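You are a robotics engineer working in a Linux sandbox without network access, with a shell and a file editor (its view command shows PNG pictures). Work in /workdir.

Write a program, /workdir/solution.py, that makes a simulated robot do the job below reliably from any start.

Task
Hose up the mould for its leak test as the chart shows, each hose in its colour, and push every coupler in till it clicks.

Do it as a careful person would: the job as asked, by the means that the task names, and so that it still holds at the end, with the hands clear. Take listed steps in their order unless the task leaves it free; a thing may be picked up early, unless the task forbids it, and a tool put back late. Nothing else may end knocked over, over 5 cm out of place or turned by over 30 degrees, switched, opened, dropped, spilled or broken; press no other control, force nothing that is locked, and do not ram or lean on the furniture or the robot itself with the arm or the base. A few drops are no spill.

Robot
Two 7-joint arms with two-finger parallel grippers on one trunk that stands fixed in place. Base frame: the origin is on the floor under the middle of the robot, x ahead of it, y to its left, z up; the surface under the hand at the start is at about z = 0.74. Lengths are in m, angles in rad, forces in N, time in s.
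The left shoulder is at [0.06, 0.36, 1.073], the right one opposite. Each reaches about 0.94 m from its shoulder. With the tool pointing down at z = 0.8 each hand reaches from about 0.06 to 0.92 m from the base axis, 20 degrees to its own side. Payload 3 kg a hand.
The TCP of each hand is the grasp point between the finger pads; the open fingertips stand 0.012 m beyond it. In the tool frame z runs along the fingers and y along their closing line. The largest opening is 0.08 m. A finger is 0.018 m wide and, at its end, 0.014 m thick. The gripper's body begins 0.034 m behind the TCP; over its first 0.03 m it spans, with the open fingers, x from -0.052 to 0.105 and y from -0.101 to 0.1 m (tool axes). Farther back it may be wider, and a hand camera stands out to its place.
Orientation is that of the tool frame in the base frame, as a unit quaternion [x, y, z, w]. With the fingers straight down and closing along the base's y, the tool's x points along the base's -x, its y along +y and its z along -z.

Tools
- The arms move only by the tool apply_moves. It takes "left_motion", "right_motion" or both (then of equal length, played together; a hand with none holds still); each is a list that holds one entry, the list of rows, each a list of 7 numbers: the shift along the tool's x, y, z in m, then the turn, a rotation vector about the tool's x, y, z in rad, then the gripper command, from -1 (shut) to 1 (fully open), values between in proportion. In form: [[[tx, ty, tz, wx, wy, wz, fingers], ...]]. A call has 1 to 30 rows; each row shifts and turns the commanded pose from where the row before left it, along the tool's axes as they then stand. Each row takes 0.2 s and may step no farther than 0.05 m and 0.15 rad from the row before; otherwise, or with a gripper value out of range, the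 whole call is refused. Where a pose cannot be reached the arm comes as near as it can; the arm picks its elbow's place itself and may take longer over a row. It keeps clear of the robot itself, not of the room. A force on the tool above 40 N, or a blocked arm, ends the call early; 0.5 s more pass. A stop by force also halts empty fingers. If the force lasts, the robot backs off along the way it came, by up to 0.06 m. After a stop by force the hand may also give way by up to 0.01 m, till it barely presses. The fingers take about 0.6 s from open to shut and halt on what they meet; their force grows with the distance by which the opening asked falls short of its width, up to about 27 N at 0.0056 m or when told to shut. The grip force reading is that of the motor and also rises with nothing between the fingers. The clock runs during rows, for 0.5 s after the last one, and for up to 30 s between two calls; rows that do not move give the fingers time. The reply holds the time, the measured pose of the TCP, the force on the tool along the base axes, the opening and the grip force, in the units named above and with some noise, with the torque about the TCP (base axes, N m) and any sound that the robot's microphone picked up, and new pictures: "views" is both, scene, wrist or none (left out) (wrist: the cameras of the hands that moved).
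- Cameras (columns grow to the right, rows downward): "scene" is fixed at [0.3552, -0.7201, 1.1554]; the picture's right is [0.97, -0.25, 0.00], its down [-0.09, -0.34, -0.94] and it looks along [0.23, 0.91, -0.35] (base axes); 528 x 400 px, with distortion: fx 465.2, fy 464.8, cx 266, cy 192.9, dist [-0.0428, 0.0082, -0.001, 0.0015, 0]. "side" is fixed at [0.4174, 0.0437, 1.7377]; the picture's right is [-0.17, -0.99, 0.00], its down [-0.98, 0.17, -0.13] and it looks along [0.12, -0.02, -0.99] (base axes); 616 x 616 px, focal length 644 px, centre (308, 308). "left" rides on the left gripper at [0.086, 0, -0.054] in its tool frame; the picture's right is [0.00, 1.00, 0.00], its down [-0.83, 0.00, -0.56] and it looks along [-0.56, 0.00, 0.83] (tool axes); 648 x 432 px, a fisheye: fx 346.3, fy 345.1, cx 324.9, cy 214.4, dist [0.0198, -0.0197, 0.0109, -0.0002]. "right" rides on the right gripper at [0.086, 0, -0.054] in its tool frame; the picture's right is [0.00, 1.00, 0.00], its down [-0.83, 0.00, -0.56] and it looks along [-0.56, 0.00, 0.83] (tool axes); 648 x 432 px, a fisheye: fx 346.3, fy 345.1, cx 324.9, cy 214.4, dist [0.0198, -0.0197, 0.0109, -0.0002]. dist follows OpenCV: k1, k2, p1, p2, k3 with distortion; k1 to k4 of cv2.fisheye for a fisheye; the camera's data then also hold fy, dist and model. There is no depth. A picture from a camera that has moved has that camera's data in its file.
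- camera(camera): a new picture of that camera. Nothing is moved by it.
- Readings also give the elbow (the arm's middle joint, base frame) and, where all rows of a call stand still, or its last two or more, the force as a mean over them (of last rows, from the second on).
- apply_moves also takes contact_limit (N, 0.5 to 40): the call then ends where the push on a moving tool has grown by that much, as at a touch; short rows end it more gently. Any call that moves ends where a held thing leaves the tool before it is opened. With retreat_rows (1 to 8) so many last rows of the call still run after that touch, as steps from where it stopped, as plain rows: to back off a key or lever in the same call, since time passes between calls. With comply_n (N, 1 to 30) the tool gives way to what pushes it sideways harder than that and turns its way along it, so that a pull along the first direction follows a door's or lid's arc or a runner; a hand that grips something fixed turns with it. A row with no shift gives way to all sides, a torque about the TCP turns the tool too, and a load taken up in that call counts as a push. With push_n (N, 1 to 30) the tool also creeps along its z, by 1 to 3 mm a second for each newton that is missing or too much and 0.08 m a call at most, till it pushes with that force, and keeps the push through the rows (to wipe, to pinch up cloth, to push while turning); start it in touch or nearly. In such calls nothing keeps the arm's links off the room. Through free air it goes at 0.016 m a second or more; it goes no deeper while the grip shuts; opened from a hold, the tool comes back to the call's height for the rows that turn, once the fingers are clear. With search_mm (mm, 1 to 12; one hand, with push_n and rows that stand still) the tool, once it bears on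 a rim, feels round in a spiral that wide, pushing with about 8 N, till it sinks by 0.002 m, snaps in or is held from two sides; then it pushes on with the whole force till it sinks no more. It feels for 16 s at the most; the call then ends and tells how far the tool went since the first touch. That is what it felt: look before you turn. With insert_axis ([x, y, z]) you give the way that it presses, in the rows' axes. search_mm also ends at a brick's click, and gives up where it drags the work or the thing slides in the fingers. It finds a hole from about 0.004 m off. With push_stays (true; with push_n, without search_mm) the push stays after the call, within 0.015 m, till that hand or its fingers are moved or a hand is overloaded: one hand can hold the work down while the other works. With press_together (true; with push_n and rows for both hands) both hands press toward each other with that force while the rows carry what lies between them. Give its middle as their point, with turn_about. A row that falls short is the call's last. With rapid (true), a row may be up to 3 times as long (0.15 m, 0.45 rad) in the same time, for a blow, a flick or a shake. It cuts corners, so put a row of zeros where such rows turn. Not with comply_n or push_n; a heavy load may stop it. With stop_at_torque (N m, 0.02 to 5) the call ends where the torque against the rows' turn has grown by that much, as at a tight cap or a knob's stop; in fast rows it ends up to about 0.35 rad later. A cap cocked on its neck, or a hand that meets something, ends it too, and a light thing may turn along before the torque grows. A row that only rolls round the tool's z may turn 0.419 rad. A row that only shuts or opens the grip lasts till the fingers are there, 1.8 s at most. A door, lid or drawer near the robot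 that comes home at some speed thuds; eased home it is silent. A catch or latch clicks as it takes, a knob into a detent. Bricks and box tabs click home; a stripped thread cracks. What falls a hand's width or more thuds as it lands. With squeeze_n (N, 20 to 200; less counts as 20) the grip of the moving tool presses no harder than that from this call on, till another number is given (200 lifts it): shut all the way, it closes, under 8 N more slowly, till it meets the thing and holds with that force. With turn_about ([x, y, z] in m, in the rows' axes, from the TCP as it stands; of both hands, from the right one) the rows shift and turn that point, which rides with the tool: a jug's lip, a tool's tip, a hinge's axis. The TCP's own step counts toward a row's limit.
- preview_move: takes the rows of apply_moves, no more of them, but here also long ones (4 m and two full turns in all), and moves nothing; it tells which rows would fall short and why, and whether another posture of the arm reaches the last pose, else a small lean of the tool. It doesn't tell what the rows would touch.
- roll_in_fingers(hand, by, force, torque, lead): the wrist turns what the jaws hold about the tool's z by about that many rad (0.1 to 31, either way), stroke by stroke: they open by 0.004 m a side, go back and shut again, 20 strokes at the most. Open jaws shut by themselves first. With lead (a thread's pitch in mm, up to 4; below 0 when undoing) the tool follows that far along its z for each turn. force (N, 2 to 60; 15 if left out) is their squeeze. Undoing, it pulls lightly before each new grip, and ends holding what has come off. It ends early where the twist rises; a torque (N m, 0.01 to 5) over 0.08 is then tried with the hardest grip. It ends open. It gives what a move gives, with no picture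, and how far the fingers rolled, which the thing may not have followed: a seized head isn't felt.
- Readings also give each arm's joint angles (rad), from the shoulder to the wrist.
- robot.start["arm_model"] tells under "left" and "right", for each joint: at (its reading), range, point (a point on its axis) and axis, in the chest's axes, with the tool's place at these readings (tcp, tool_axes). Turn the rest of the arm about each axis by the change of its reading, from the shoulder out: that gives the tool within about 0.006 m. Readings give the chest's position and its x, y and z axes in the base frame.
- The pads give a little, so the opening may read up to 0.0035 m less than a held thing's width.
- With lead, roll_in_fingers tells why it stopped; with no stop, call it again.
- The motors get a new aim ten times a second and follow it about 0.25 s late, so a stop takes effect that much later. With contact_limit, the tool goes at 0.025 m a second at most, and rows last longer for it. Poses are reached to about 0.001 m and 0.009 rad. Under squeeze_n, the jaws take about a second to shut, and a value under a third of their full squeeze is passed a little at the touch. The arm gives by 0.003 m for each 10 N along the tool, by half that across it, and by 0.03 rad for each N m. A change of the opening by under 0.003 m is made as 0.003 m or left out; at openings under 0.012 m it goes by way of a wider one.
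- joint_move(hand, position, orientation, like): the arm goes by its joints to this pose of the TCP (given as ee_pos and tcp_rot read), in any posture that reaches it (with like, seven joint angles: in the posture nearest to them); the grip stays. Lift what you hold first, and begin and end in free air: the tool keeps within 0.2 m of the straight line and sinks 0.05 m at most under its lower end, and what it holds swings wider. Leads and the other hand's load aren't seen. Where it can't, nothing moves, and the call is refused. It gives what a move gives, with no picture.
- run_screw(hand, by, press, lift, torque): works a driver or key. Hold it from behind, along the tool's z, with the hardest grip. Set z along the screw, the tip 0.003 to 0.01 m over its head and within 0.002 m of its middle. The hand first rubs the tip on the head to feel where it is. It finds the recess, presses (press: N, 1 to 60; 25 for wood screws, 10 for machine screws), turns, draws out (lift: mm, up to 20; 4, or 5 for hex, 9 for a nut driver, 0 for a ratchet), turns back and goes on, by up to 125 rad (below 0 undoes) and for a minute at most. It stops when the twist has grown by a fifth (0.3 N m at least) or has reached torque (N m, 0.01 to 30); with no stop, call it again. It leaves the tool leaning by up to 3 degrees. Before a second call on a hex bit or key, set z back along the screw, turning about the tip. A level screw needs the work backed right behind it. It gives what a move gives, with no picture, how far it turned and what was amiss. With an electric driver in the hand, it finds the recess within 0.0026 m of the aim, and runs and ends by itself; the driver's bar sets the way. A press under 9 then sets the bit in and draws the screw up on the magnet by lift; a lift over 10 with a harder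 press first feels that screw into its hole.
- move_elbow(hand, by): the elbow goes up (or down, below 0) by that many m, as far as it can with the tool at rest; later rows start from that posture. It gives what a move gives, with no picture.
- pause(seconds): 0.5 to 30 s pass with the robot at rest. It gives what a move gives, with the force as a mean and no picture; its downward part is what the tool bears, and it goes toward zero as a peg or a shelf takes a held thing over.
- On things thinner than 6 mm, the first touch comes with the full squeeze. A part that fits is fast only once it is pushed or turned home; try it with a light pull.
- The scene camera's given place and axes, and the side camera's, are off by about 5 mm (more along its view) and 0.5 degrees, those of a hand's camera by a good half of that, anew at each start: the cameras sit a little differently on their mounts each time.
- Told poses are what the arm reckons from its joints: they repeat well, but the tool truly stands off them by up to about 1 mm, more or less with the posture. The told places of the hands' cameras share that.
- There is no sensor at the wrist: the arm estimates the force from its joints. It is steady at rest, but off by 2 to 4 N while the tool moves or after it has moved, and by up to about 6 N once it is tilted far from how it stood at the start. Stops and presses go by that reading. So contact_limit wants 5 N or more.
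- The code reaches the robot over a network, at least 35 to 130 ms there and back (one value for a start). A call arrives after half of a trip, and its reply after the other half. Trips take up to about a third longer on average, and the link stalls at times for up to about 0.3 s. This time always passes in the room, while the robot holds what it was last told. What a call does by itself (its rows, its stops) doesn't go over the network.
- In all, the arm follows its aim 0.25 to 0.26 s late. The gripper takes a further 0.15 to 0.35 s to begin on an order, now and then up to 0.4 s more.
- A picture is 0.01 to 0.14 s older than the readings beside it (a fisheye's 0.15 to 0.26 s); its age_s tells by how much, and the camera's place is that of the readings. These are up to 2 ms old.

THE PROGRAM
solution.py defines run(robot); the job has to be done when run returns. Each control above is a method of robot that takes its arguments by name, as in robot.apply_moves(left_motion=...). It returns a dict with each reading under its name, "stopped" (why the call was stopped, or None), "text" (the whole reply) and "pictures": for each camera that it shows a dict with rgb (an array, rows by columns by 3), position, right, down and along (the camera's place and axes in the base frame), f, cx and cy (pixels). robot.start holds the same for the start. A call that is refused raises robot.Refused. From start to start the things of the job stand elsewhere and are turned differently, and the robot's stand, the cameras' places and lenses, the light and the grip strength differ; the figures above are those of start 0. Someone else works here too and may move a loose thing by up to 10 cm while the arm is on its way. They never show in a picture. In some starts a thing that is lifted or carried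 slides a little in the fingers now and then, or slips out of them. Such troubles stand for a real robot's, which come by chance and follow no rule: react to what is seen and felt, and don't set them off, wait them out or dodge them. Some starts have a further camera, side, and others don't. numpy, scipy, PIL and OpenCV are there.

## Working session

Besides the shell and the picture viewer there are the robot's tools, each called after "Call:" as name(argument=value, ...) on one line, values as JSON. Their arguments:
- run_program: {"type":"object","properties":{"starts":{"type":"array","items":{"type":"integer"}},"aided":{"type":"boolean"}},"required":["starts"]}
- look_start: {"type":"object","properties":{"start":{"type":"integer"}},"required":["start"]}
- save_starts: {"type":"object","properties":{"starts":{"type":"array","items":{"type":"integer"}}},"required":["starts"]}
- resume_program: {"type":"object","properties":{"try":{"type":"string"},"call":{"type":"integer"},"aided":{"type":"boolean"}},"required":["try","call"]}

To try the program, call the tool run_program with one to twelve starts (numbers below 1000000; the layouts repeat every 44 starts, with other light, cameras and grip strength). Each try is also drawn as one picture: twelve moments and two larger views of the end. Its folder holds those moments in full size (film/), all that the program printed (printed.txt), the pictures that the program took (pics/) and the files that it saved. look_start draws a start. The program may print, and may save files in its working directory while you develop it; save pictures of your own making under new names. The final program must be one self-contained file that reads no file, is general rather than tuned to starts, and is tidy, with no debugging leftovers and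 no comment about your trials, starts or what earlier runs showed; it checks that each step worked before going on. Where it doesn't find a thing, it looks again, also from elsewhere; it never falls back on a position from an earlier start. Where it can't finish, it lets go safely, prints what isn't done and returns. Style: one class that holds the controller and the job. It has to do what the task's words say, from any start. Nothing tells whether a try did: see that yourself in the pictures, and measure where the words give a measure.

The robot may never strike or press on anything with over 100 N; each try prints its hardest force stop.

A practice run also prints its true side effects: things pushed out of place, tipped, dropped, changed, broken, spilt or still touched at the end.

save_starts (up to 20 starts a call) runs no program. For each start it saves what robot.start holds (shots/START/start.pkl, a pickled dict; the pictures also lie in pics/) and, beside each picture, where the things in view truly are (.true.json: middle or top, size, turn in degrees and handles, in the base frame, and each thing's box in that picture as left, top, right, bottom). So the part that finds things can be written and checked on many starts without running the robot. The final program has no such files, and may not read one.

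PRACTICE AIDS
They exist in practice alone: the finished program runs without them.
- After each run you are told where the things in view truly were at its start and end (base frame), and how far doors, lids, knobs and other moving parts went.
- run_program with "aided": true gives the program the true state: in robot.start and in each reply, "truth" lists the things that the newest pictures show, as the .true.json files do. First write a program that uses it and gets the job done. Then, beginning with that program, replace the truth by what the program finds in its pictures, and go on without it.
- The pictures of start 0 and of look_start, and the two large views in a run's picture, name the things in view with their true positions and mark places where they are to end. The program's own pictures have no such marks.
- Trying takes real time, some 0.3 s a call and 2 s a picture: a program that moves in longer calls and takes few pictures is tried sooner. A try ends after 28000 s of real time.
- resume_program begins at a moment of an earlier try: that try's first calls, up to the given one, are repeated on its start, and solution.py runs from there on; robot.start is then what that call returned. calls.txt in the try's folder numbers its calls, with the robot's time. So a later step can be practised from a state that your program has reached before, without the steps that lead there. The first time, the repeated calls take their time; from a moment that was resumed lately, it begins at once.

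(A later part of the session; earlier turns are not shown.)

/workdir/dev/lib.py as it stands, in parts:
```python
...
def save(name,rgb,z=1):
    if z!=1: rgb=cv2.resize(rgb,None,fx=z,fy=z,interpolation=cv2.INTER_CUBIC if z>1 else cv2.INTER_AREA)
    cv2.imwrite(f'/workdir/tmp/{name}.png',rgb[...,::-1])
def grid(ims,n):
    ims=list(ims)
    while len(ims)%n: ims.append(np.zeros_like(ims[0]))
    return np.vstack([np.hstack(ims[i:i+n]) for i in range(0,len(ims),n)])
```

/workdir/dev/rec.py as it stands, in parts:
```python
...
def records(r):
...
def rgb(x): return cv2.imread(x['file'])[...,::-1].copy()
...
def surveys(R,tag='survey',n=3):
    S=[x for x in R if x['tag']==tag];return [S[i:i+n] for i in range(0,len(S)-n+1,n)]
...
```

View /workdir/tmp/a.png

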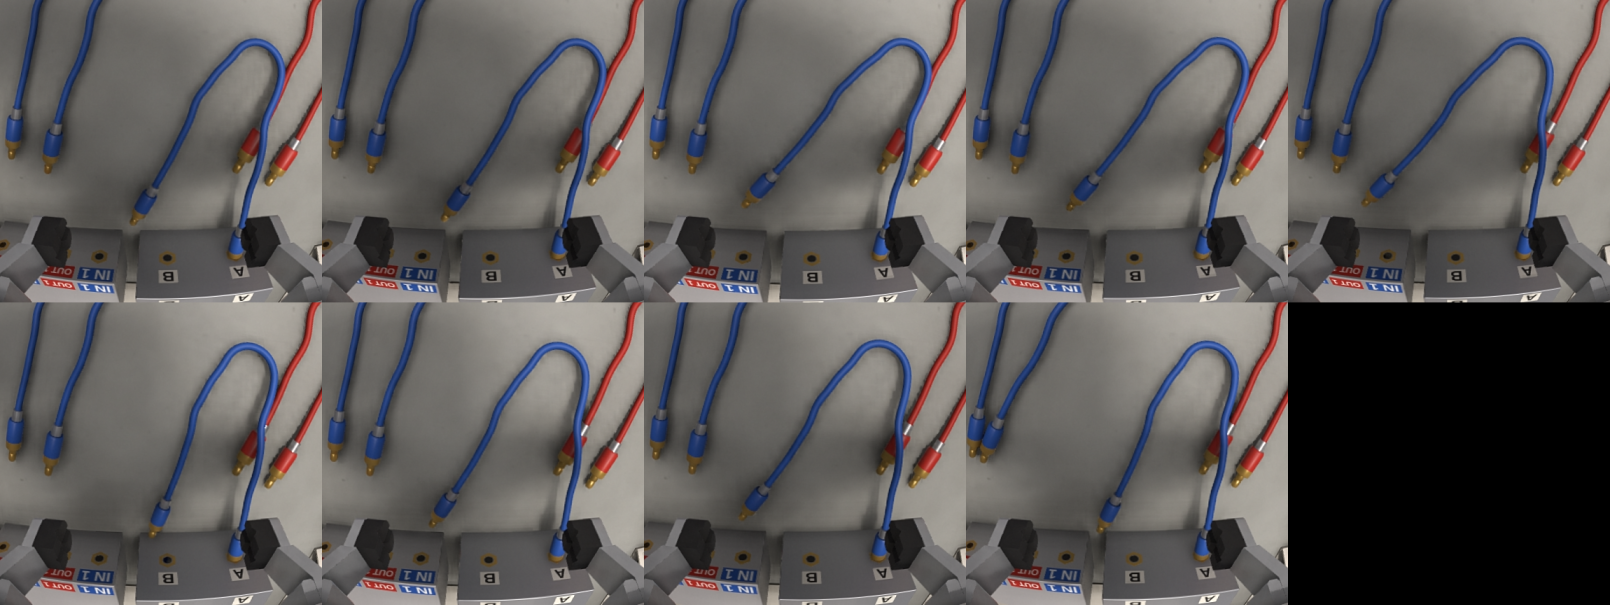

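```bash
cd /workdir && ls && ls src dev && cat src/00_head.py src/10_init.py src/20_move.py
```

```text
dev
pics
runs
shots
solution.py
src
start0
tmp
dev:
ba.py
base.py
build.py
e1.py
e2.py
e3.py
e4.py
e5.py
e6.py
job.py
lib.py
m1.py
rec.py
rig.py
rigs.pkl
spy.py
t_cal.py

src:
00_head.py
10_init.py
20_move.py
30_camera.py
40_rig.py
"""Hose up the mould for its leak test.

All planning is done in the rig frame: its origin lies on the table in the plane of the port faces,
x points into the blocks, y to the left and z up. Lengths are in m, angles in rad, forces in N.
"""
from types import SimpleNamespace

import cv2
import numpy as np
from scipy.optimize import least_squares
from scipy.spatial import cKDTree
from scipy.spatial.transform import Rotation

# The chart: colour of each hose and the two ports that it joins, the left one first.
CHART = (("blue", "A", "IN 1"), ("red", "B", "OUT 1"), ("blue", "IN 2", "C"),
         ("black", "D", "E"), ("red", "OUT 2", "F"))

# The rig: place of each port along the faces, and the blocks as (right end, left end, height).
PORTS = {"A": 0.21, "B": 0.14, "IN 1": 0.07, "OUT 1": 0.03, "IN 2": -0.01, "OUT 2": -0.05,
         "C": -0.115, "D": -0.155, "E": -0.195, "F": -0.235}
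PORT_HEIGHT = 0.042
LABEL_HEIGHT = 0.068
BLOCKS = ((0.11, 0.24, 0.09), (-0.07, 0.09, 0.076), (-0.26, -0.09, 0.09))
TABLE_LEVEL = 0.74

# A coupler, along its axis from its middle toward its tip.
REAR, SLEEVE_REAR, SLEEVE_FRONT, COLLAR_FRONT, TIP = -0.028, -0.018, 0.004, 0.012, 0.028
SLEEVE_RADIUS, FERRULE_RADIUS, NIPPLE_RADIUS, HOSE_RADIUS = 0.008, 0.005, 0.004, 0.0033

HANDS = {"left": 1.0, "right": -1.0}
CAMERA_IN_TOOL = np.array([0.086, 0.0, -0.054])
CAMERA_DIP = 0.974
X, Y, Z = np.eye(3)


def turn(vector):
    return Rotation.from_rotvec(vector).as_matrix()


def unit(vectors):
    return vectors / (np.linalg.norm(vectors, axis=-1, keepdims=True) + 1e-12)


def heading(yaw, pitch=0.0):
    """Unit vectors with that yaw that rise by that pitch."""
    yaw, pitch = np.broadcast_arrays(yaw, pitch)
    return np.stack([np.cos(yaw) * np.cos(pitch), np.sin(yaw) * np.cos(pitch), np.sin(pitch)], -1)


def tool_axes(yaw=0.0, tilt=0.0, roll=0.0):
    """Axes of a tool that points down, its camera behind it and its fingertips tilted forward."""
    return turn(yaw * Z) @ turn(roll * X) @ turn(-tilt * Y) @ np.diag([-1.0, 1.0, -1.0])


class HoseJob:
    """Controls both arms and does the job."""

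    def __init__(self, robot):
        self.robot = robot
        self.reading = dict(robot.start)
        self.opening = {hand: 0.08 for hand in HANDS}
        self.frame = {hand: (TABLE_LEVEL * Z, np.eye(3)) for hand in HANDS}
        self.mount = {hand: np.zeros(6) for hand in HANDS}
        self.aim = {hand: self.base_pose(hand) for hand in HANDS}

    # ------------------------------------------------------------------ moving

    def base_pose(self, hand):
        return (np.array(self.reading[hand + "_ee_pos"], float),
                Rotation.from_quat(self.reading[hand + "_tcp_rot"]).as_matrix())

    def pose(self, hand):
        """Measured place and axes of the tool in the rig frame."""
        (origin, axes), (place, tool) = self.frame[hand], self.base_pose(hand)
        return (place - origin) @ axes, axes.T @ tool

    def force(self, hand):
        return np.array(self.reading[hand + "_wrist_force"], float) @ self.frame[hand][1]

    def width(self, hand):
        return self.reading[hand + "_grip_width"]

    def send(self, hand, rows, **options):
        """Plays rows of (shift, turn) with the hand's present opening and keeps track of its aim."""
        fingers = float(np.clip(self.opening[hand] / 0.04 - 1.0, -1.0, 1.0))
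        motion = [[[*map(float, row), fingers] for row in rows]]
        reply = self.robot.apply_moves(**{hand + "_motion": motion}, **options)
        self.reading.update(reply)
        place, tool = self.aim[hand]
        for row in np.array(rows, float):
            place, tool = place + tool @ row[:3], tool @ turn(row[3:])
        self.aim[hand] = place, tool
        if reply["stopped"] or "push_n" in options:
            self.aim[hand] = self.base_pose(hand)
        return reply

    def rows_to(self, hand, way, step):
        """Rows that take the hand's aim through the poses of a way given in the rig frame."""
        (origin, axes), (place, tool) = self.frame[hand], self.aim[hand]
        rows = []
        for goal, goal_tool in way:
            shift = origin + axes @ goal - place
            spin = Rotation.from_matrix(tool.T @ axes @ goal_tool).as_rotvec()
            count = int(np.ceil(max(np.linalg.norm(shift) / step,
                                    np.linalg.norm(spin) / min(0.14, 7 * step), 1e-9)))
            for _ in range(count):
                rows.append([*(shift @ tool / count), *(spin / count)])
                tool = tool @ turn(spin / count)
            place = place + shift
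        return rows

    def move(self, hand, way, step=0.045, rest=0, **options):
        """Goes through the poses of a way; the reply tells whether something stopped it."""
        rows = self.rows_to(hand, way, step) + [[0.0] * 6] * rest
        views = options.pop("views", "none")
        for first in range(0, len(rows), 30):
            last = first + 30 >= len(rows)
            reply = self.send(hand, rows[first:first + 30], views=views if last else "none", **options)
            if reply["stopped"]:
                break
        return reply

    def free_move(self, hand, way, **options):
        """A move that begins in free air, where the hand stands on its aim."""
        (place, tool), (aim, aim_tool) = self.base_pose(hand), self.aim[hand]
        if np.linalg.norm(place - aim) > 0.002 or Rotation.from_matrix(tool.T @ aim_tool).magnitude() > 0.02:
            self.aim[hand] = place, tool
        return self.move(hand, way, **options)

    def set_fingers(self, hand, opening, **options):
        self.opening[hand] = opening
        return self.send(hand, [[0.0] * 6], **options)

    def park(self, hand):
        """Takes the hand up and out to its own side."""
        origin, axes = self.frame[hand]
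        place, tool = self.pose(hand)
        spot = (np.array([0.45, HANDS[hand] * 0.42, TABLE_LEVEL + 0.28]) - origin) @ axes
        raised = np.array([place[0], place[1], max(place[2], 0.15)])
        self.free_move(hand, [(raised, tool), (spot, tool_axes())])
```

```bash
cd /workdir && cat src/30_camera.py src/40_rig.py dev/spy.py dev/rec.py dev/lib.py dev/build.py
```

```text
    # ------------------------------------------------------------------ cameras

    def look(self, hand, eye, target, yaw=0.0, roll=0.0):
        """Takes a picture with the hand's camera at the eye point, dipped toward the target."""
        sight = np.subtract(target, eye)
        dip = np.arctan2(-sight[2], sight @ heading(yaw))
        tool = tool_axes(yaw, CAMERA_DIP - dip, roll)
        reply = self.free_move(hand, [(eye - tool @ CAMERA_IN_TOOL, tool)], rest=2, views="wrist")
        return self.view(hand, reply)

    def view(self, hand, reply):
        """The hand's picture in a reply, with its colour maps."""
        picture = reply["pictures"][hand]
        told = np.array([picture["right"], picture["down"], picture["along"]], float).T
        smooth = cv2.GaussianBlur(picture["rgb"].astype(np.float32), (0, 0), 0.6)
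        logs = np.log(smooth + 8.0)
        warm, cold = logs[..., 0] - logs[..., 1], logs[..., 2] - logs[..., 1]
        view = SimpleNamespace(
            hand=hand, picture=picture, smooth=smooth, opening=self.width(hand),
            warm=warm - np.median(warm), cold=cold - np.median(cold),
            told=(np.array(picture["position"], float), Rotation.from_matrix(told).as_matrix()))
        return self.place_view(view, self.mount[hand], self.frame[hand])

    @staticmethod
    def place_view(view, mount, frame):
        """Sets the camera's pose in the rig frame from its told pose and its error on the mount."""
        (place, axes), (origin, rig) = view.told, frame
        view.eye = (place + axes @ mount[:3] - origin) @ rig
        view.axes = rig.T @ axes @ turn(mount[3:])
        return view

    @staticmethod
    def project(view, points):
        """Columns and rows of points in a fisheye picture, and the pixels that a metre spans there."""
        lens = view.picture
        local = (points - view.eye) @ view.axes
        across = np.hypot(local[..., 0], local[..., 1]) + 1e-12
        angle = np.minimum(np.arctan2(across, local[..., 2]), 1.4)
        k1, k2, k3, k4 = lens["dist"]
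        square = angle * angle
        gain = angle * (1 + square * (k1 + square * (k2 + square * (k3 + square * k4)))) / across
        return (lens["cx"] + lens["f"] * gain * local[..., 0], lens["cy"] + lens["fy"] * gain * local[..., 1],
                lens["f"] / np.hypot(across, local[..., 2]))

    @staticmethod
    def pixels(image, columns, rows, outside=0.0):
        """Values of an image at pixel places of any shape."""
        count, pad = columns.size, -columns.size % 512
        places = [np.pad(v.ravel().astype(np.float32), (0, pad)).reshape(-1, 512) for v in (columns, rows)]
        values = cv2.remap(image, *places, cv2.INTER_LINEAR, borderValue=(outside,) * 4)
        return values.reshape(count + pad, -1)[:count].reshape(columns.shape + image.shape[2:])

    def sample(self, view, image, points, outside=0.0):
        return self.pixels(image, *self.project(view, points)[:2], outside)

    # ------------------------------------------------------------------ finding the rig

    def rough_rig(self, views):
        """The rig's frame from the manifold's coloured labels and the brass rings, within a centimetre."""
        cell = 0.002
        ahead, aside = np.meshgrid(np.arange(0.45, 1.0, cell), np.arange(-0.55, 0.55, cell), indexing="ij")
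        grid = np.stack([ahead, aside, 0 * ahead], -1)
        around = heading(np.pi / 2, np.arange(8) * np.pi / 4)
        rings = blue = red = 0.0
        for view in views:
            ring, outer = (np.array([self.sample(view, -view.cold, grid + PORT_HEIGHT * Z + radius * way)
                                     for way in around]) for radius in (0.0068, 0.014))
            middle = self.sample(view, -view.cold, grid + PORT_HEIGHT * Z)
            rise = np.sort(ring, 0)[:5].mean(0) - np.maximum(middle, np.sort(outer, 0)[4:].mean(0))
            rings = np.maximum(rings, np.clip(rise / 0.15, 0, 1))
            labels = grid + LABEL_HEIGHT * Z
            blue = np.maximum(blue, np.clip(self.sample(view, view.cold - view.warm, labels) / 0.5, 0, 1))
            red = np.maximum(red, np.clip(self.sample(view, view.warm, labels) / 0.4 - 0.5, 0, 1))
        rings = cv2.GaussianBlur(cv2.dilate(rings, np.ones((7, 7), np.uint8)), (0, 0), 1.5)
        labels = cv2.blur(blue - red, (13, 13))
        marks = [(rings, 1.0, offset) for offset in PORTS.values()]
        marks += [(labels, 3.0 if name.startswith("IN") else -3.0, offset)
                  for name, offset in PORTS.items() if name.startswith(("IN", "OUT"))]
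        best = None
        for yaw in np.radians(np.arange(-30.0, 30.5)):
            score = sum(weight * cv2.warpAffine(
                image, np.float32([[1, 0, -offset * np.cos(yaw) / cell], [0, 1, offset * np.sin(yaw) / cell]]),
                image.shape[::-1]) for image, weight, offset in marks)
            peak = np.unravel_index(score.argmax(), score.shape)
            if best is None or score[peak] > best[0]:
                best = score[peak], grid[peak] + TABLE_LEVEL * Z, turn(yaw * Z)
        return best[1:]

    def spot_port(self, view, name, reach):
        """Pixel of a port's middle if its ring shows within reach of where it should be, else None."""
        cell, half = 0.0004, 28
        middle = np.array([0.0, PORTS[name], PORT_HEIGHT])
        if unit(middle - view.eye)[0] < 0.45:
            return None
        steps = np.arange(-half - int(reach / cell), half + int(reach / cell) + 1) * cell
        patch = middle + steps[None, :, None] * Y + steps[:, None, None] * Z
        columns, rows, _ = self.project(view, patch)
        if np.isnan(self.pixels(view.cold, columns, rows, np.nan)).any():
            return None
        radius = np.hypot(*np.mgrid[-half:half + 1, -half:half + 1]) * cell
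        ring = cv2.GaussianBlur(((radius > 0.005) & (radius < 0.009)).astype(np.float32), (0, 0), 1.5)
        bore = cv2.GaussianBlur((radius > 0.0045).astype(np.float32), (0, 0), 1.5)
        ring_match = cv2.matchTemplate(self.pixels(-view.cold, columns, rows), ring, cv2.TM_CCOEFF_NORMED)
        bore_match = cv2.matchTemplate(self.pixels(view.smooth[..., 0], columns, rows), bore, cv2.TM_CCOEFF_NORMED)
        score = ring_match + bore_match
        row, column = np.unravel_index(score.argmax(), score.shape)
        if min(row, column) == 0 or max(row, column) == len(score) - 1:
            return None
        if ring_match[row, column] < 0.6 or bore_match[row, column] < 0.5:
            return None
        found = patch[row + half, column + half].copy()
        for axis, (low, top, high) in ((1, score[row, column - 1:column + 2]), (2, score[row - 1:row + 2, column])):
            found[axis] += cell * 0.5 * (low - high) / (low - 2 * top + high)
        return np.array(self.project(view, found)[:2])

    def fit_rig(self, hand, views):
        """Fits the rig's frame and the camera's error on its mount to the ports; tells how many fit."""
        def frame_of(values):
            return values[:3], turn(values[3:6])

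        def misses(values):
            found = []
            for view, ports, seen in sightings:
                self.place_view(view, values[6:], frame_of(values))
                found.append(np.stack(self.project(view, ports)[:2], -1) - seen)
            return np.concatenate(found)

        def residuals(values):
            level = [(values[2] - TABLE_LEVEL) / 0.003, values[3] / 0.002, values[4] / 0.0002]
            return np.r_[misses(values).ravel(), level, values[6:9] / 0.006, values[9:] / 0.008]

        origin, axes = self.frame[hand]
        values = np.r_[origin, Rotation.from_matrix(axes).as_rotvec(), self.mount[hand]]
        for reach in (0.016, 0.005):
            sightings = []
            for view in views:
                self.place_view(view, values[6:], frame_of(values))
                seen = {name: self.spot_port(view, name, reach) for name in PORTS}
                names = [name for name in PORTS if seen[name] is not None]
                if names:
                    sightings.append((view, np.array([[0.0, PORTS[name], PORT_HEIGHT] for name in names]),
                                      np.array([seen[name] for name in names])))
            if not sightings:
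                return 0
            values = least_squares(residuals, values, loss="soft_l1", x_scale=0.001).x
        self.frame[hand], self.mount[hand] = frame_of(values), values[6:]
        return int((np.linalg.norm(misses(values), axis=1) < 1.5).sum())

    def find_rig(self):
        """Finds the rig with both hands' cameras and calibrates each of them on its ports."""
        for back, height, aside in ((0.40, 0.26, 0.2), (0.46, 0.32, 0.25), (0.34, 0.24, 0.3)):
            views = []
            for hand, side in HANDS.items():
                self.frame[hand], self.mount[hand] = (TABLE_LEVEL * Z, np.eye(3)), np.zeros(6)
                eye = np.array([back, side * aside, height])
                views.append(self.look(hand, eye, [back + 0.3, eye[1], PORT_HEIGHT]))
            rough = self.rough_rig(views)
            self.frame = {hand: rough for hand in HANDS}
            if sum(self.fit_rig(view.hand, [view]) for view in views) >= 6:
                for hand in HANDS:
                    self.park(hand)
                if all(self.calibrate(hand) for hand in HANDS):
                    return True
        return False

    def calibrate(self, hand):
        """Looks at the ports from several sides; true if the fit explains enough of them."""
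        origin, axes = self.frame[hand]
        middle = HANDS[hand] * 0.12 - 0.5 * (origin @ axes)[1]
        views = []
        for back, aside, height, yaw, roll, aim in (
                (0.19, 0.0, 0.24, 0.0, 0.0, 0.04), (0.16, 0.1, 0.19, -0.55, 0.0, 0.04),
                (0.17, 0.0, 0.20, 0.0, -0.4, 0.04), (0.17, 0.0, 0.14, 0.0, 0.0, 0.04),
                (0.17, 0.0, 0.20, 0.0, 0.4, 0.04), (0.16, -0.1, 0.19, 0.55, 0.0, 0.04),
                (0.15, 0.0, 0.19, 0.0, 0.0, -0.02)):
            eye = np.array([-back, middle + aside, height])
            views.append(self.look(hand, eye, [0.0, middle, aim], yaw, roll))
        self.park(hand)
        return self.fit_rig(hand, views) >= 25

import pickle, time
np.set_printoptions(precision=4, suppress=True, linewidth=170)
_LOG = open('log.txt', 'w'); _REC = open('views.pkl', 'wb')
def log(*a): print(*a, file=_LOG, flush=True)
class Spy(HoseJob):
    calls = 0; tag = ''; truth = None
    def send(self, hand, rows, **options):
        r = super().send(hand, rows, **options); self.calls += 1
        if r.get('truth'): self.truth = r['truth']
        extra = ' '.join(str(v) for k, v in r.items() if not k.startswith(('left', 'right', 'chest', 'stop')) and k not in ('t', 'text', 'pictures', 'truth'))
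        stop = r['stopped'] and ('TOUCH' if 'as was asked' in r['stopped'] else 'FORCE40' if 'passed its limit' in r['stopped'] else 'SANK' if 'sank' in r['stopped'] else r['stopped'][:110])
        log(' ', self.calls, 't=%.0f' % r['t'], self.tag, hand[0], (self.pose(hand)[0] * 1e3).round(1), 'F', self.force(hand).round(1), 'w', self.width(hand), r[hand + '_grip_force'], stop or '', extra)
        return r
    def view(self, hand, reply):
        v = super().view(hand, reply)
        p = {k: x for k, x in v.picture.items() if k != 'rgb'}
        pickle.dump(dict(call=self.calls, tag=self.tag, hand=hand, picture=p, frame=self.frame[hand], mount=self.mount[hand], reading={k: x for k, x in self.reading.items() if k.startswith(hand)}, truth=reply.get('truth')), _REC); _REC.flush()
        return v
from lib import *
import job, importlib, os
from job import *
np.set_printoptions(precision=3,suppress=True,linewidth=170)
def rundir(r): return glob.glob(f'/workdir/runs/{r:03d}_*')[0] if isinstance(r,int) else r
def records(r):
    d=rundir(r);out=[];f=open(d+'/views.pkl','rb')
    J=[(n,json.load(open(n))) for n in sorted(glob.glob(d+'/pics/*_left.json')+glob.glob(d+'/pics/*_right.json'))]
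    k=0
    while True:
        try: x=pickle.load(f)
        except EOFError: break
        for i in list(range(k,len(J)))+list(range(k)):
            n,m=J[i]
            if np.allclose(m['position'],x['picture']['position'],atol=6e-5) and abs(m['age_s']-x['picture']['age_s'])<1e-3: x['file']=n[:-4]+'png';k=i+1;break
        out.append(x)
    return out
def rgb(x): return cv2.imread(x['file'])[...,::-1].copy()
class _R: start=start(0)
def mk(recs):
    j=HoseJob(_R);V=[]
    for x in recs:
        h=x['hand'];j.frame[h]=x['frame'];j.mount[h]=x['mount'];j.reading.update(x['reading'])
        V.append(j.view(h,{'pictures':{h:dict(x['picture'],rgb=rgb(x))}}))
    return j,V
def surveys(R,tag='survey',n=3):
    S=[x for x in R if x['tag']==tag];return [S[i:i+n] for i in range(0,len(S)-n+1,n)]
def true_couplers(x):
    o,a=x['frame'];H=[];k=-1
    for t in x['truth'] or []:
        if t['name'].endswith(' hose'):k+=1
        elif 'coupler' in t['name']:
            u=heading(np.radians(t['yaw']+90),np.radians(90-t['tilt']))
            H.append((t['name'].split()[0],k,(np.array(t['centre'])-o)@a,u@a))
    return H
import numpy as np, cv2, pickle, json, glob
def axes(p):
    R=np.array([p['right'],p['down'],p['along']],float).T
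    u,_,v=np.linalg.svd(R); return u@v
def project(p,X):
    X=np.asarray(X,float); c=(X-p['position'])@axes(p)
    m=p.get('model'); fy=p.get('fy',p['f'])
    if m=='fisheye':
        r=np.hypot(c[...,0],c[...,1])+1e-12; th=np.arctan2(r,c[...,2]); k=p['dist']
        d=th*(1+k[0]*th**2+k[1]*th**4+k[2]*th**6+k[3]*th**8)/r
        return np.stack([p['cx']+p['f']*d*c[...,0],p['cy']+fy*d*c[...,1]],-1)
    x=c[...,0]/c[...,2];y=c[...,1]/c[...,2]
    if m=='radial':
        k1,k2,p1,p2,k3=p['dist'];r2=x*x+y*y;s=1+k1*r2+k2*r2**2+k3*r2**3
        x,y=x*s+2*p1*x*y+p2*(r2+2*x*x),y*s+p1*(r2+2*y*y)+2*p2*x*y
    return np.stack([p['cx']+p['f']*x,p['cy']+fy*y],-1)
def ray(p,uv):
    uv=np.asarray(uv,float).reshape(-1,1,2);K=np.array([[p['f'],0,p['cx']],[0,p.get('fy',p['f']),p['cy']],[0,0,1]])
    m=p.get('model')
    n=cv2.fisheye.undistortPoints(uv,K,np.array(p['dist'])) if m=='fisheye' else cv2.undistortPoints(uv,K,np.array(p.get('dist',[0.]*5),float))
    d=np.c_[n.reshape(-1,2),np.ones(len(n))]@axes(p).T
    return d/np.linalg.norm(d,axis=1,keepdims=True)
def tri(obs):
    A=np.zeros((3,3));b=np.zeros(3)
    for p,uv in obs:
        d=ray(p,uv)[0];M=np.eye(3)-np.outer(d,d);A+=M;b+=M@p['position']
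    return np.linalg.solve(A,b)
def onz(p,uv,z):
    d=ray(p,uv);return p['position']+d*((z-p['position'][2])/d[:,2])[:,None]
def start(s): return pickle.load(open(f'/workdir/shots/{s}/start.pkl','rb'))
def truth(s):
    T={}
    for f in glob.glob(f'/workdir/shots/{s}/pics/*.true.json'):
        for t in json.load(open(f))['things']: T[(t['name'],tuple(t.get('centre',[])))]=t
    return list(T.values())
def save(name,rgb,z=1):
    if z!=1: rgb=cv2.resize(rgb,None,fx=z,fy=z,interpolation=cv2.INTER_CUBIC if z>1 else cv2.INTER_AREA)
    cv2.imwrite(f'/workdir/tmp/{name}.png',rgb[...,::-1])
def grid(ims,n):
    ims=list(ims)
    while len(ims)%n: ims.append(np.zeros_like(ims[0]))
    return np.vstack([np.hstack(ims[i:i+n]) for i in range(0,len(ims),n)])
import glob,sys
src=''.join(open(f).read() for f in sorted(glob.glob('/workdir/src/*.py')))
open('/workdir/dev/job.py','w').write(src)
if len(sys.argv)>1:
    extra=''.join('\n\n'+open(f'/workdir/dev/{n}.py').read() for n in sys.argv[1:] if n!='final')
    open('/workdir/solution.py','w').write(src+extra)
```

```bash
cd /workdir && cat dev/e4.py dev/e6.py && ls runs runs/008* && ls runs/008*/pics | head -20 && cat shots/0/pics/*side*.true.json | head -c 3000
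```

```text
TILT=np.radians(10)
class E(Spy):
    def survey(self,h,y):
        self.tag='survey';T={}
        for eye,t in (([-.20,y+.09,.20],-.13),([-.28,y,.25],-.17),([-.20,y-.09,.20],-.13)):
            self.look(h,np.array(eye),[t,eye[1],0])
    def hoses(self,h):
        T=self.truth;o,a=self.frame[h];H=[]
        for t in T:
            if t['name'].endswith(' hose'):H.append([t['name'][:-5]])
            elif 'coupler' in t['name']:
                yaw=np.radians(t['yaw']+90);p=np.radians(90-t['tilt']);u=heading(yaw,p)
                if u[0]<-.3:u=-u
                H[-1].append((((np.array(t['centre'])-o)@a),u@a))
        return H
    def plug(self,h,c,u,port,off):
        yaw=np.clip(np.arctan2(u[1],u[0]),-1,1)
        if c[0]>-.08:yaw=np.clip(yaw,-.25,.25)
        R=tool_axes(yaw,TILT);g=c-.009*u+.0065*Z
        self.tag='over';self.opening[h]=.03
        self.view(h,self.free_move(h,[(g+.07*Z,R)],rest=2,views='wrist'))
        self.tag='down';self.free_move(h,[(g+.03*Z,R)]);self.move(h,[(g,R)],step=.01,contact_limit=10)
        self.tag='shut';self.view(h,self.set_fingers(h,0,views='wrist'))
        p,R=self.pose(h);tip=(c+TIP*u-p)@R;tip[1]=0
        self.tag='carry';R2=tool_axes(0,TILT);goal=np.array([-.006,PORTS[port],PORT_HEIGHT])+off-R2@tip
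        up=p+.05*Z;up[0]=min(up[0],goal[0]-.01)
        self.move(h,[(up,R),(goal+[-.01,0,.015],R2),(goal,R2)],step=.02)
        self.tag='front';self.view(h,self.free_move(h,[(goal,R2)],rest=2,views='wrist'))
        log('offset',off,'goal',goal*1e3)
        self.tag='touch';r=self.move(h,[(goal+.015*X,R2)],step=.005,contact_limit=6)
        self.tag='push';r=self.send(h,[[0.]*6]*5,push_n=23,search_mm=6,insert_axis=list(map(float,X@R2)),views='wrist');self.view(h,r)
        self.tag='open';self.set_fingers(h,.026);p,_=self.pose(h)
        self.free_move(h,[(p+[-.005,0,.07],R2)]);self.opening[h]=.08
def run(robot):
    j=E(robot);j.tag='cal';log(j.find_rig(),j.frame,j.mount)
    offs=[[0,0,0],[0,.002,0],[0,0,.002],[0,0,-.002],[0,0,.004],[0,-.003,0],[0,0,-.004],[0,0,0],[0,0,0],[0,0,0]];k=0;prev=None
    for col,a,b in (CHART[3],CHART[4],CHART[2],CHART[0],CHART[1]):
        mid=(PORTS[a]+PORTS[b])/2;first=None
        for port in (a,b):
            h='left' if PORTS[port]+j.frame['left'][0][1]>0 else 'right'
            if prev and prev!=h:j.park(prev)
            prev=h;j.survey(h,mid)
            H=[x for x in j.hoses(h) if x[0]==col and len(x)==3];log(port,H)
            seated=lambda c:c[0][2]>.036 and c[0][0]>-.02
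            if port==a:
                H=[x for x in H if not seated(x[1]) and not seated(x[2])];x=min(H,key=lambda x:abs(x[1][0][1]+x[2][0][1]-2*mid));c=max(x[1:],key=lambda c:c[0][1])
            else:
                H=[x for x in H if any(seated(c) and abs(c[0][1]-PORTS[a])<.005 for c in x[1:])]
                if not H:continue
                c=[c for c in H[0][1:] if not seated(c)][0]
            j.plug(h,*c,port,np.array(offs[k]));k+=1
    j.survey(h,.1);j.park(h)
def run(robot):
    j=Spy(robot);h='left';O=np.array([.690,.0002,.7395]);j.frame[h]=(O,np.eye(3))
    def second():
        T=robot.camera(camera=h)['truth'];T=[t for t in T if t['name']=='blue coupler' and t['centre'][2]<.77]
        t=max(T,key=lambda t:t['centre'][1]);c=np.array(t['centre'])-O;return c,np.radians((t['yaw']+180)%180-90)
    def pick(c,yaw,tilt=22):
        hy=np.clip(yaw,-.2,.2) if c[0]>-.05 else yaw
        R=tool_axes(hy,np.radians(tilt));g=c-.010*heading(yaw);g[2]=.0155;j.opening[h]=.03;j.tag='pick'
        j.free_move(h,[(g+.07*Z,R)]);j.move(h,[(g,R)],step=.008);j.set_fingers(h,0);return g,R
    def away():
        j.set_fingers(h,.026);p,R=j.pose(h);j.tag='away';j.free_move(h,[(p+.08*Z,R)]);j.opening[h]=.08;j.look(h,np.array([-.2,.13,.2]),[-.1,.13,0])
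    g,R=pick(np.array([.635,.161,.748])-O,np.radians(-4),10);R=tool_axes(0,np.radians(10))
    goal=np.array([-.044,.21,.0497]);j.move(h,[(g+.036*Z,R),(goal,R)],step=.02)
    for x in (-.030,-.022,-.019,-.017,-.015):
        if j.move(h,[(np.array([x,.21,.0497]),R)],step=.003).get('heard'):break
    j.move(h,[(j.pose(h)[0],R)]);away()
    for x,y,yaw in ((-.07,.12,-15),(-.10,.12,-15),(-.06,.09,-20),(-.06,.06,-30),(-.06,.15,0),(-.10,.15,0),(-.05,.07,0),(-.05,.0,0)):
        c,cy=second();log('REST',c*1e3,np.degrees(cy));g,R0=pick(c,cy)
        yaw=np.radians(yaw);R=tool_axes(yaw,np.radians(22));goal=np.array([x,y,.016])-.010*heading(yaw);j.tag='put';log('PUT',x,y,np.degrees(yaw))
        j.move(h,[(g+[-.008,0,.004],R0),(goal+.004*Z,R),(goal,R)],step=.012,rest=3);away()
    c,cy=second();log('REST',c*1e3,np.degrees(cy))
runs:
002_start1
005_start0
006_start0
007_start0
008_start0
009_start0
010_start0

runs/008_start0:
calls.txt
film
film.png
log.txt
pics
printed.txt
solution.py
views.pkl
000_left.json
000_left.png
000_right.json
000_right.png
000_scene.json
000_scene.png
000_side.json
000_side.png
001_left.json
001_left.png
002_right.json
002_right.png
006_left.json
006_left.png
007_left.json
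007_left.png
009_left.json
009_left.png
010_left.json
010_left.png
{"time_s": 0.0, "things": [{"name": "blue hose", "centre": [0.473, 0.055, 0.744], "corners": [[0.402, 0.071, 0.743], [0.542, 0.004, 0.748], [0.558, 0.042, 0.748], [0.416, 0.099, 0.743]], "top_z": 0.748, "box": [265, 300, 318, 407]}, {"name": "blue coupler", "centre": [0.582, 0.033, 0.748], "size": [0.016, 0.016, 0.056], "yaw": -112.0, "tilt": 90, "foot_top_z": [0.74, 0.756], "box": [286, 265, 300, 301]}, {"name": "blue coupler", "centre": [0.566, -0.006, 0.748], "size": [0.016, 0.016, 0.056], "yaw": -112.0, "tilt": 90, "foot_top_z": [0.74, 0.756], "box": [313, 271, 327, 308]}, {"name": "blue hose", "centre": [0.524, 0.149, 0.744], "corners": [[0.452, 0.142, 0.743], [0.606, 0.121, 0.748], [0.609, 0.163, 0.748], [0.457, 0.173, 0.743]], "top_z": 0.748, "box": [206, 279, 246, 385]}, {"name": "blue coupler", "centre": [0.635, 0.161, 0.748], "size": [0.016, 0.016, 0.056], "yaw": -94.0, "tilt": 90, "foot_top_z": [0.74, 0.756], "box": [201, 246, 212, 282]}, {"name": "blue coupler", "centre": [0.632, 0.119, 0.748], "size": [0.016, 0.016, 0.056], "yaw": -94.0, "tilt": 90, "foot_top_z": [0.74, 0.756], "box": [228, 243, 239, 279]}, {"name": "red hose", "centre": [0.491, 0.279, 0.744], "corners": [[0.426, 0.283, 0.743], [0.558, 0.226, 0.748], [0.575, 0.265, 0.748], [0.436, 0.319, 0.743]], "top_z": 0.748, "box": [117, 313, 174, 417]}, {"name": "red coupler", "centre": [0.599, 0.254, 0.748], "size": [0.016, 0.016, 0.056], "yaw": -114.0, "tilt": 90, "foot_top_z": [0.74, 0.756], "box": [142, 278, 157, 314]}, {"name": "red coupler", "centre": [0.582, 0.216, 0.748], "size": [0.016, 0.016, 0.056], "yaw": -114.0, "tilt": 90, "foot_top_z": [0.74, 0.756], "box": [169, 285, 184, 321]}, {"name": "red hose", "centre": [0.528, -0.144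, 0.744], "corners": [[0.46, -0.146, 0.743], [0.473, -0.18, 0.743], [0.613, -0.145, 0.748], [0.603, -0.104, 0.748]], "top_z": 0.748, "box": [377, 246, 444, 345]}, {"name": "red coupler", "centre": [0.629, -0.098, 0.748], "size": [0.016, 0.016, 0.056], "yaw": -76.0, "tilt": 90, "foot_top_z": [0.74, 0.756], "box": [362, 224, 381, 258]}, {"name": "red coupler", "centre": [0.639, -0.139, 0.748], "size": [0.016, 0.016, 0.056], "yaw": -76.0, "tilt": 90, "foot_top_z": [0.74, 0.756], "box": [387, 213, 406, 248]}, {"name": "black hose", "centre": [0.467, -0.225, 0.744], "corners": [[0.406, -0.218, 0.743], [0.411, -0.25, 0.743], [0.542, -0.229, 0.748], [0.532, -0.188, 0.748]], "top_z": 0.748, "box": [438, 282, 498, 372]}, {"name": "black coupler", "centre": [0.558, -0.182, 0.748], "size": [0.016, 0.016, 0.056], "yaw": -77.0, "tilt": 90, "foot_top_z": [0.74, 0.756], "box": [424, 259, 443, 294]}, {"name": "black coupler", "centre": [0.567, -0.223, 0.748], "size": [0.016, 0.016, 0.056], "yaw": -77.0, "tilt": 90, "foot_top_z": [0.74, 0.756], "box": [448, 249, 468, 284]}, {"name": "guide bush", "centre": [0.62, 0.38, 0.753], "size": [0.024, 0.024, 0.026], "yaw": -90.0, "tilt": 0, "foot_top_z": [0.74, 0.766]}]}
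```

View /workdir/start0/pics/000_side.png

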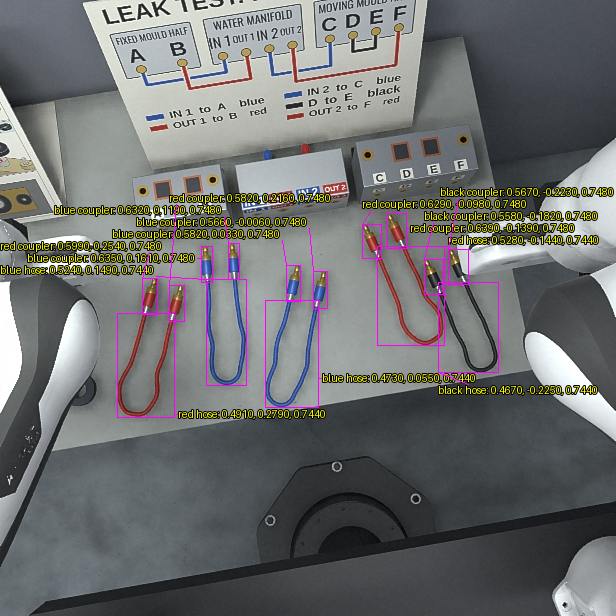

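View /workdir/start0/pics/000_scene.png

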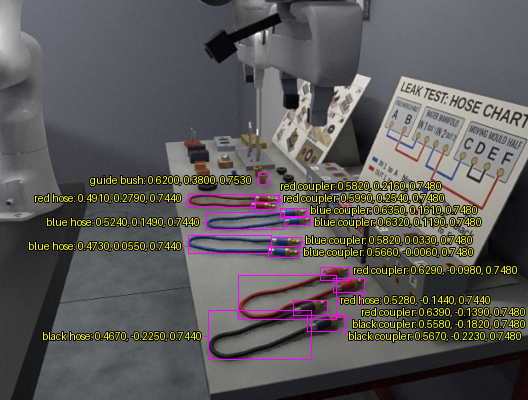

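```bash
cd /workdir/dev && python3 build.py && cat > m2.py <<'E'
from rec import *
R=records(8);S=surveys(R)
print(len(S),[x['tag'] for x in R][:40])
save('a',grid([rgb(x) for k in (0,3,6) for x in S[k]],3))
save('b',grid([rgb(x) for k in (8,9,10) for x in S[k]],3))
E
python3 m2.py; cat ../runs/008_start0/printed.txt | tail -5; grep -n "snap\|pop\|FORCE" ../runs/008_start0/log.txt | cut -c1-150
```

```text
11 ['cal', 'cal', 'cal', 'cal', 'cal', 'cal', 'cal', 'cal', 'cal', 'cal', 'cal', 'cal', 'cal', 'cal', 'cal', 'cal', 'survey', 'survey', 'survey', 'over', 'shut', 'front', 'push', 'survey', 'survey', 'survey', 'over', 'shut', 'front', 'push', 'survey', 'survey', 'survey', 'over', 'shut', 'front', 'push', 'survey', 'survey', 'survey']
68:  57 t=130 push r [-19.2 -49.3  47.3] F [-0.3  0.2 -0.6] w 0.0148 26.5 {'push_n': 23, 'search_mm': 6, 'insert_axis': [-0.9848077530122081, 0.0, 0.1
118:  100 t=224 push l [-19.4 210.2  49.2] F [-0.3  1.1 -1. ] w 0.0148 26.8 {'push_n': 23, 'search_mm': 6, 'insert_axis': [-0.9848077530122081, 0.0, 0
133:  113 t=255 push l [-20.3  70.2  50.1] F [-2.4 -0.8 -0.1] w 0.0146 26.5 {'push_n': 23, 'search_mm': 6, 'insert_axis': [-0.9848077530122081, 0.0, 0
148:  126 t=278 push l [-19.4 140.4  49.5] F [-0.3  0.8  0.4] w 0.0148 26.9 {'push_n': 23, 'search_mm': 6, 'insert_axis': [-0.9848077530122081, 0.0, 0
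```

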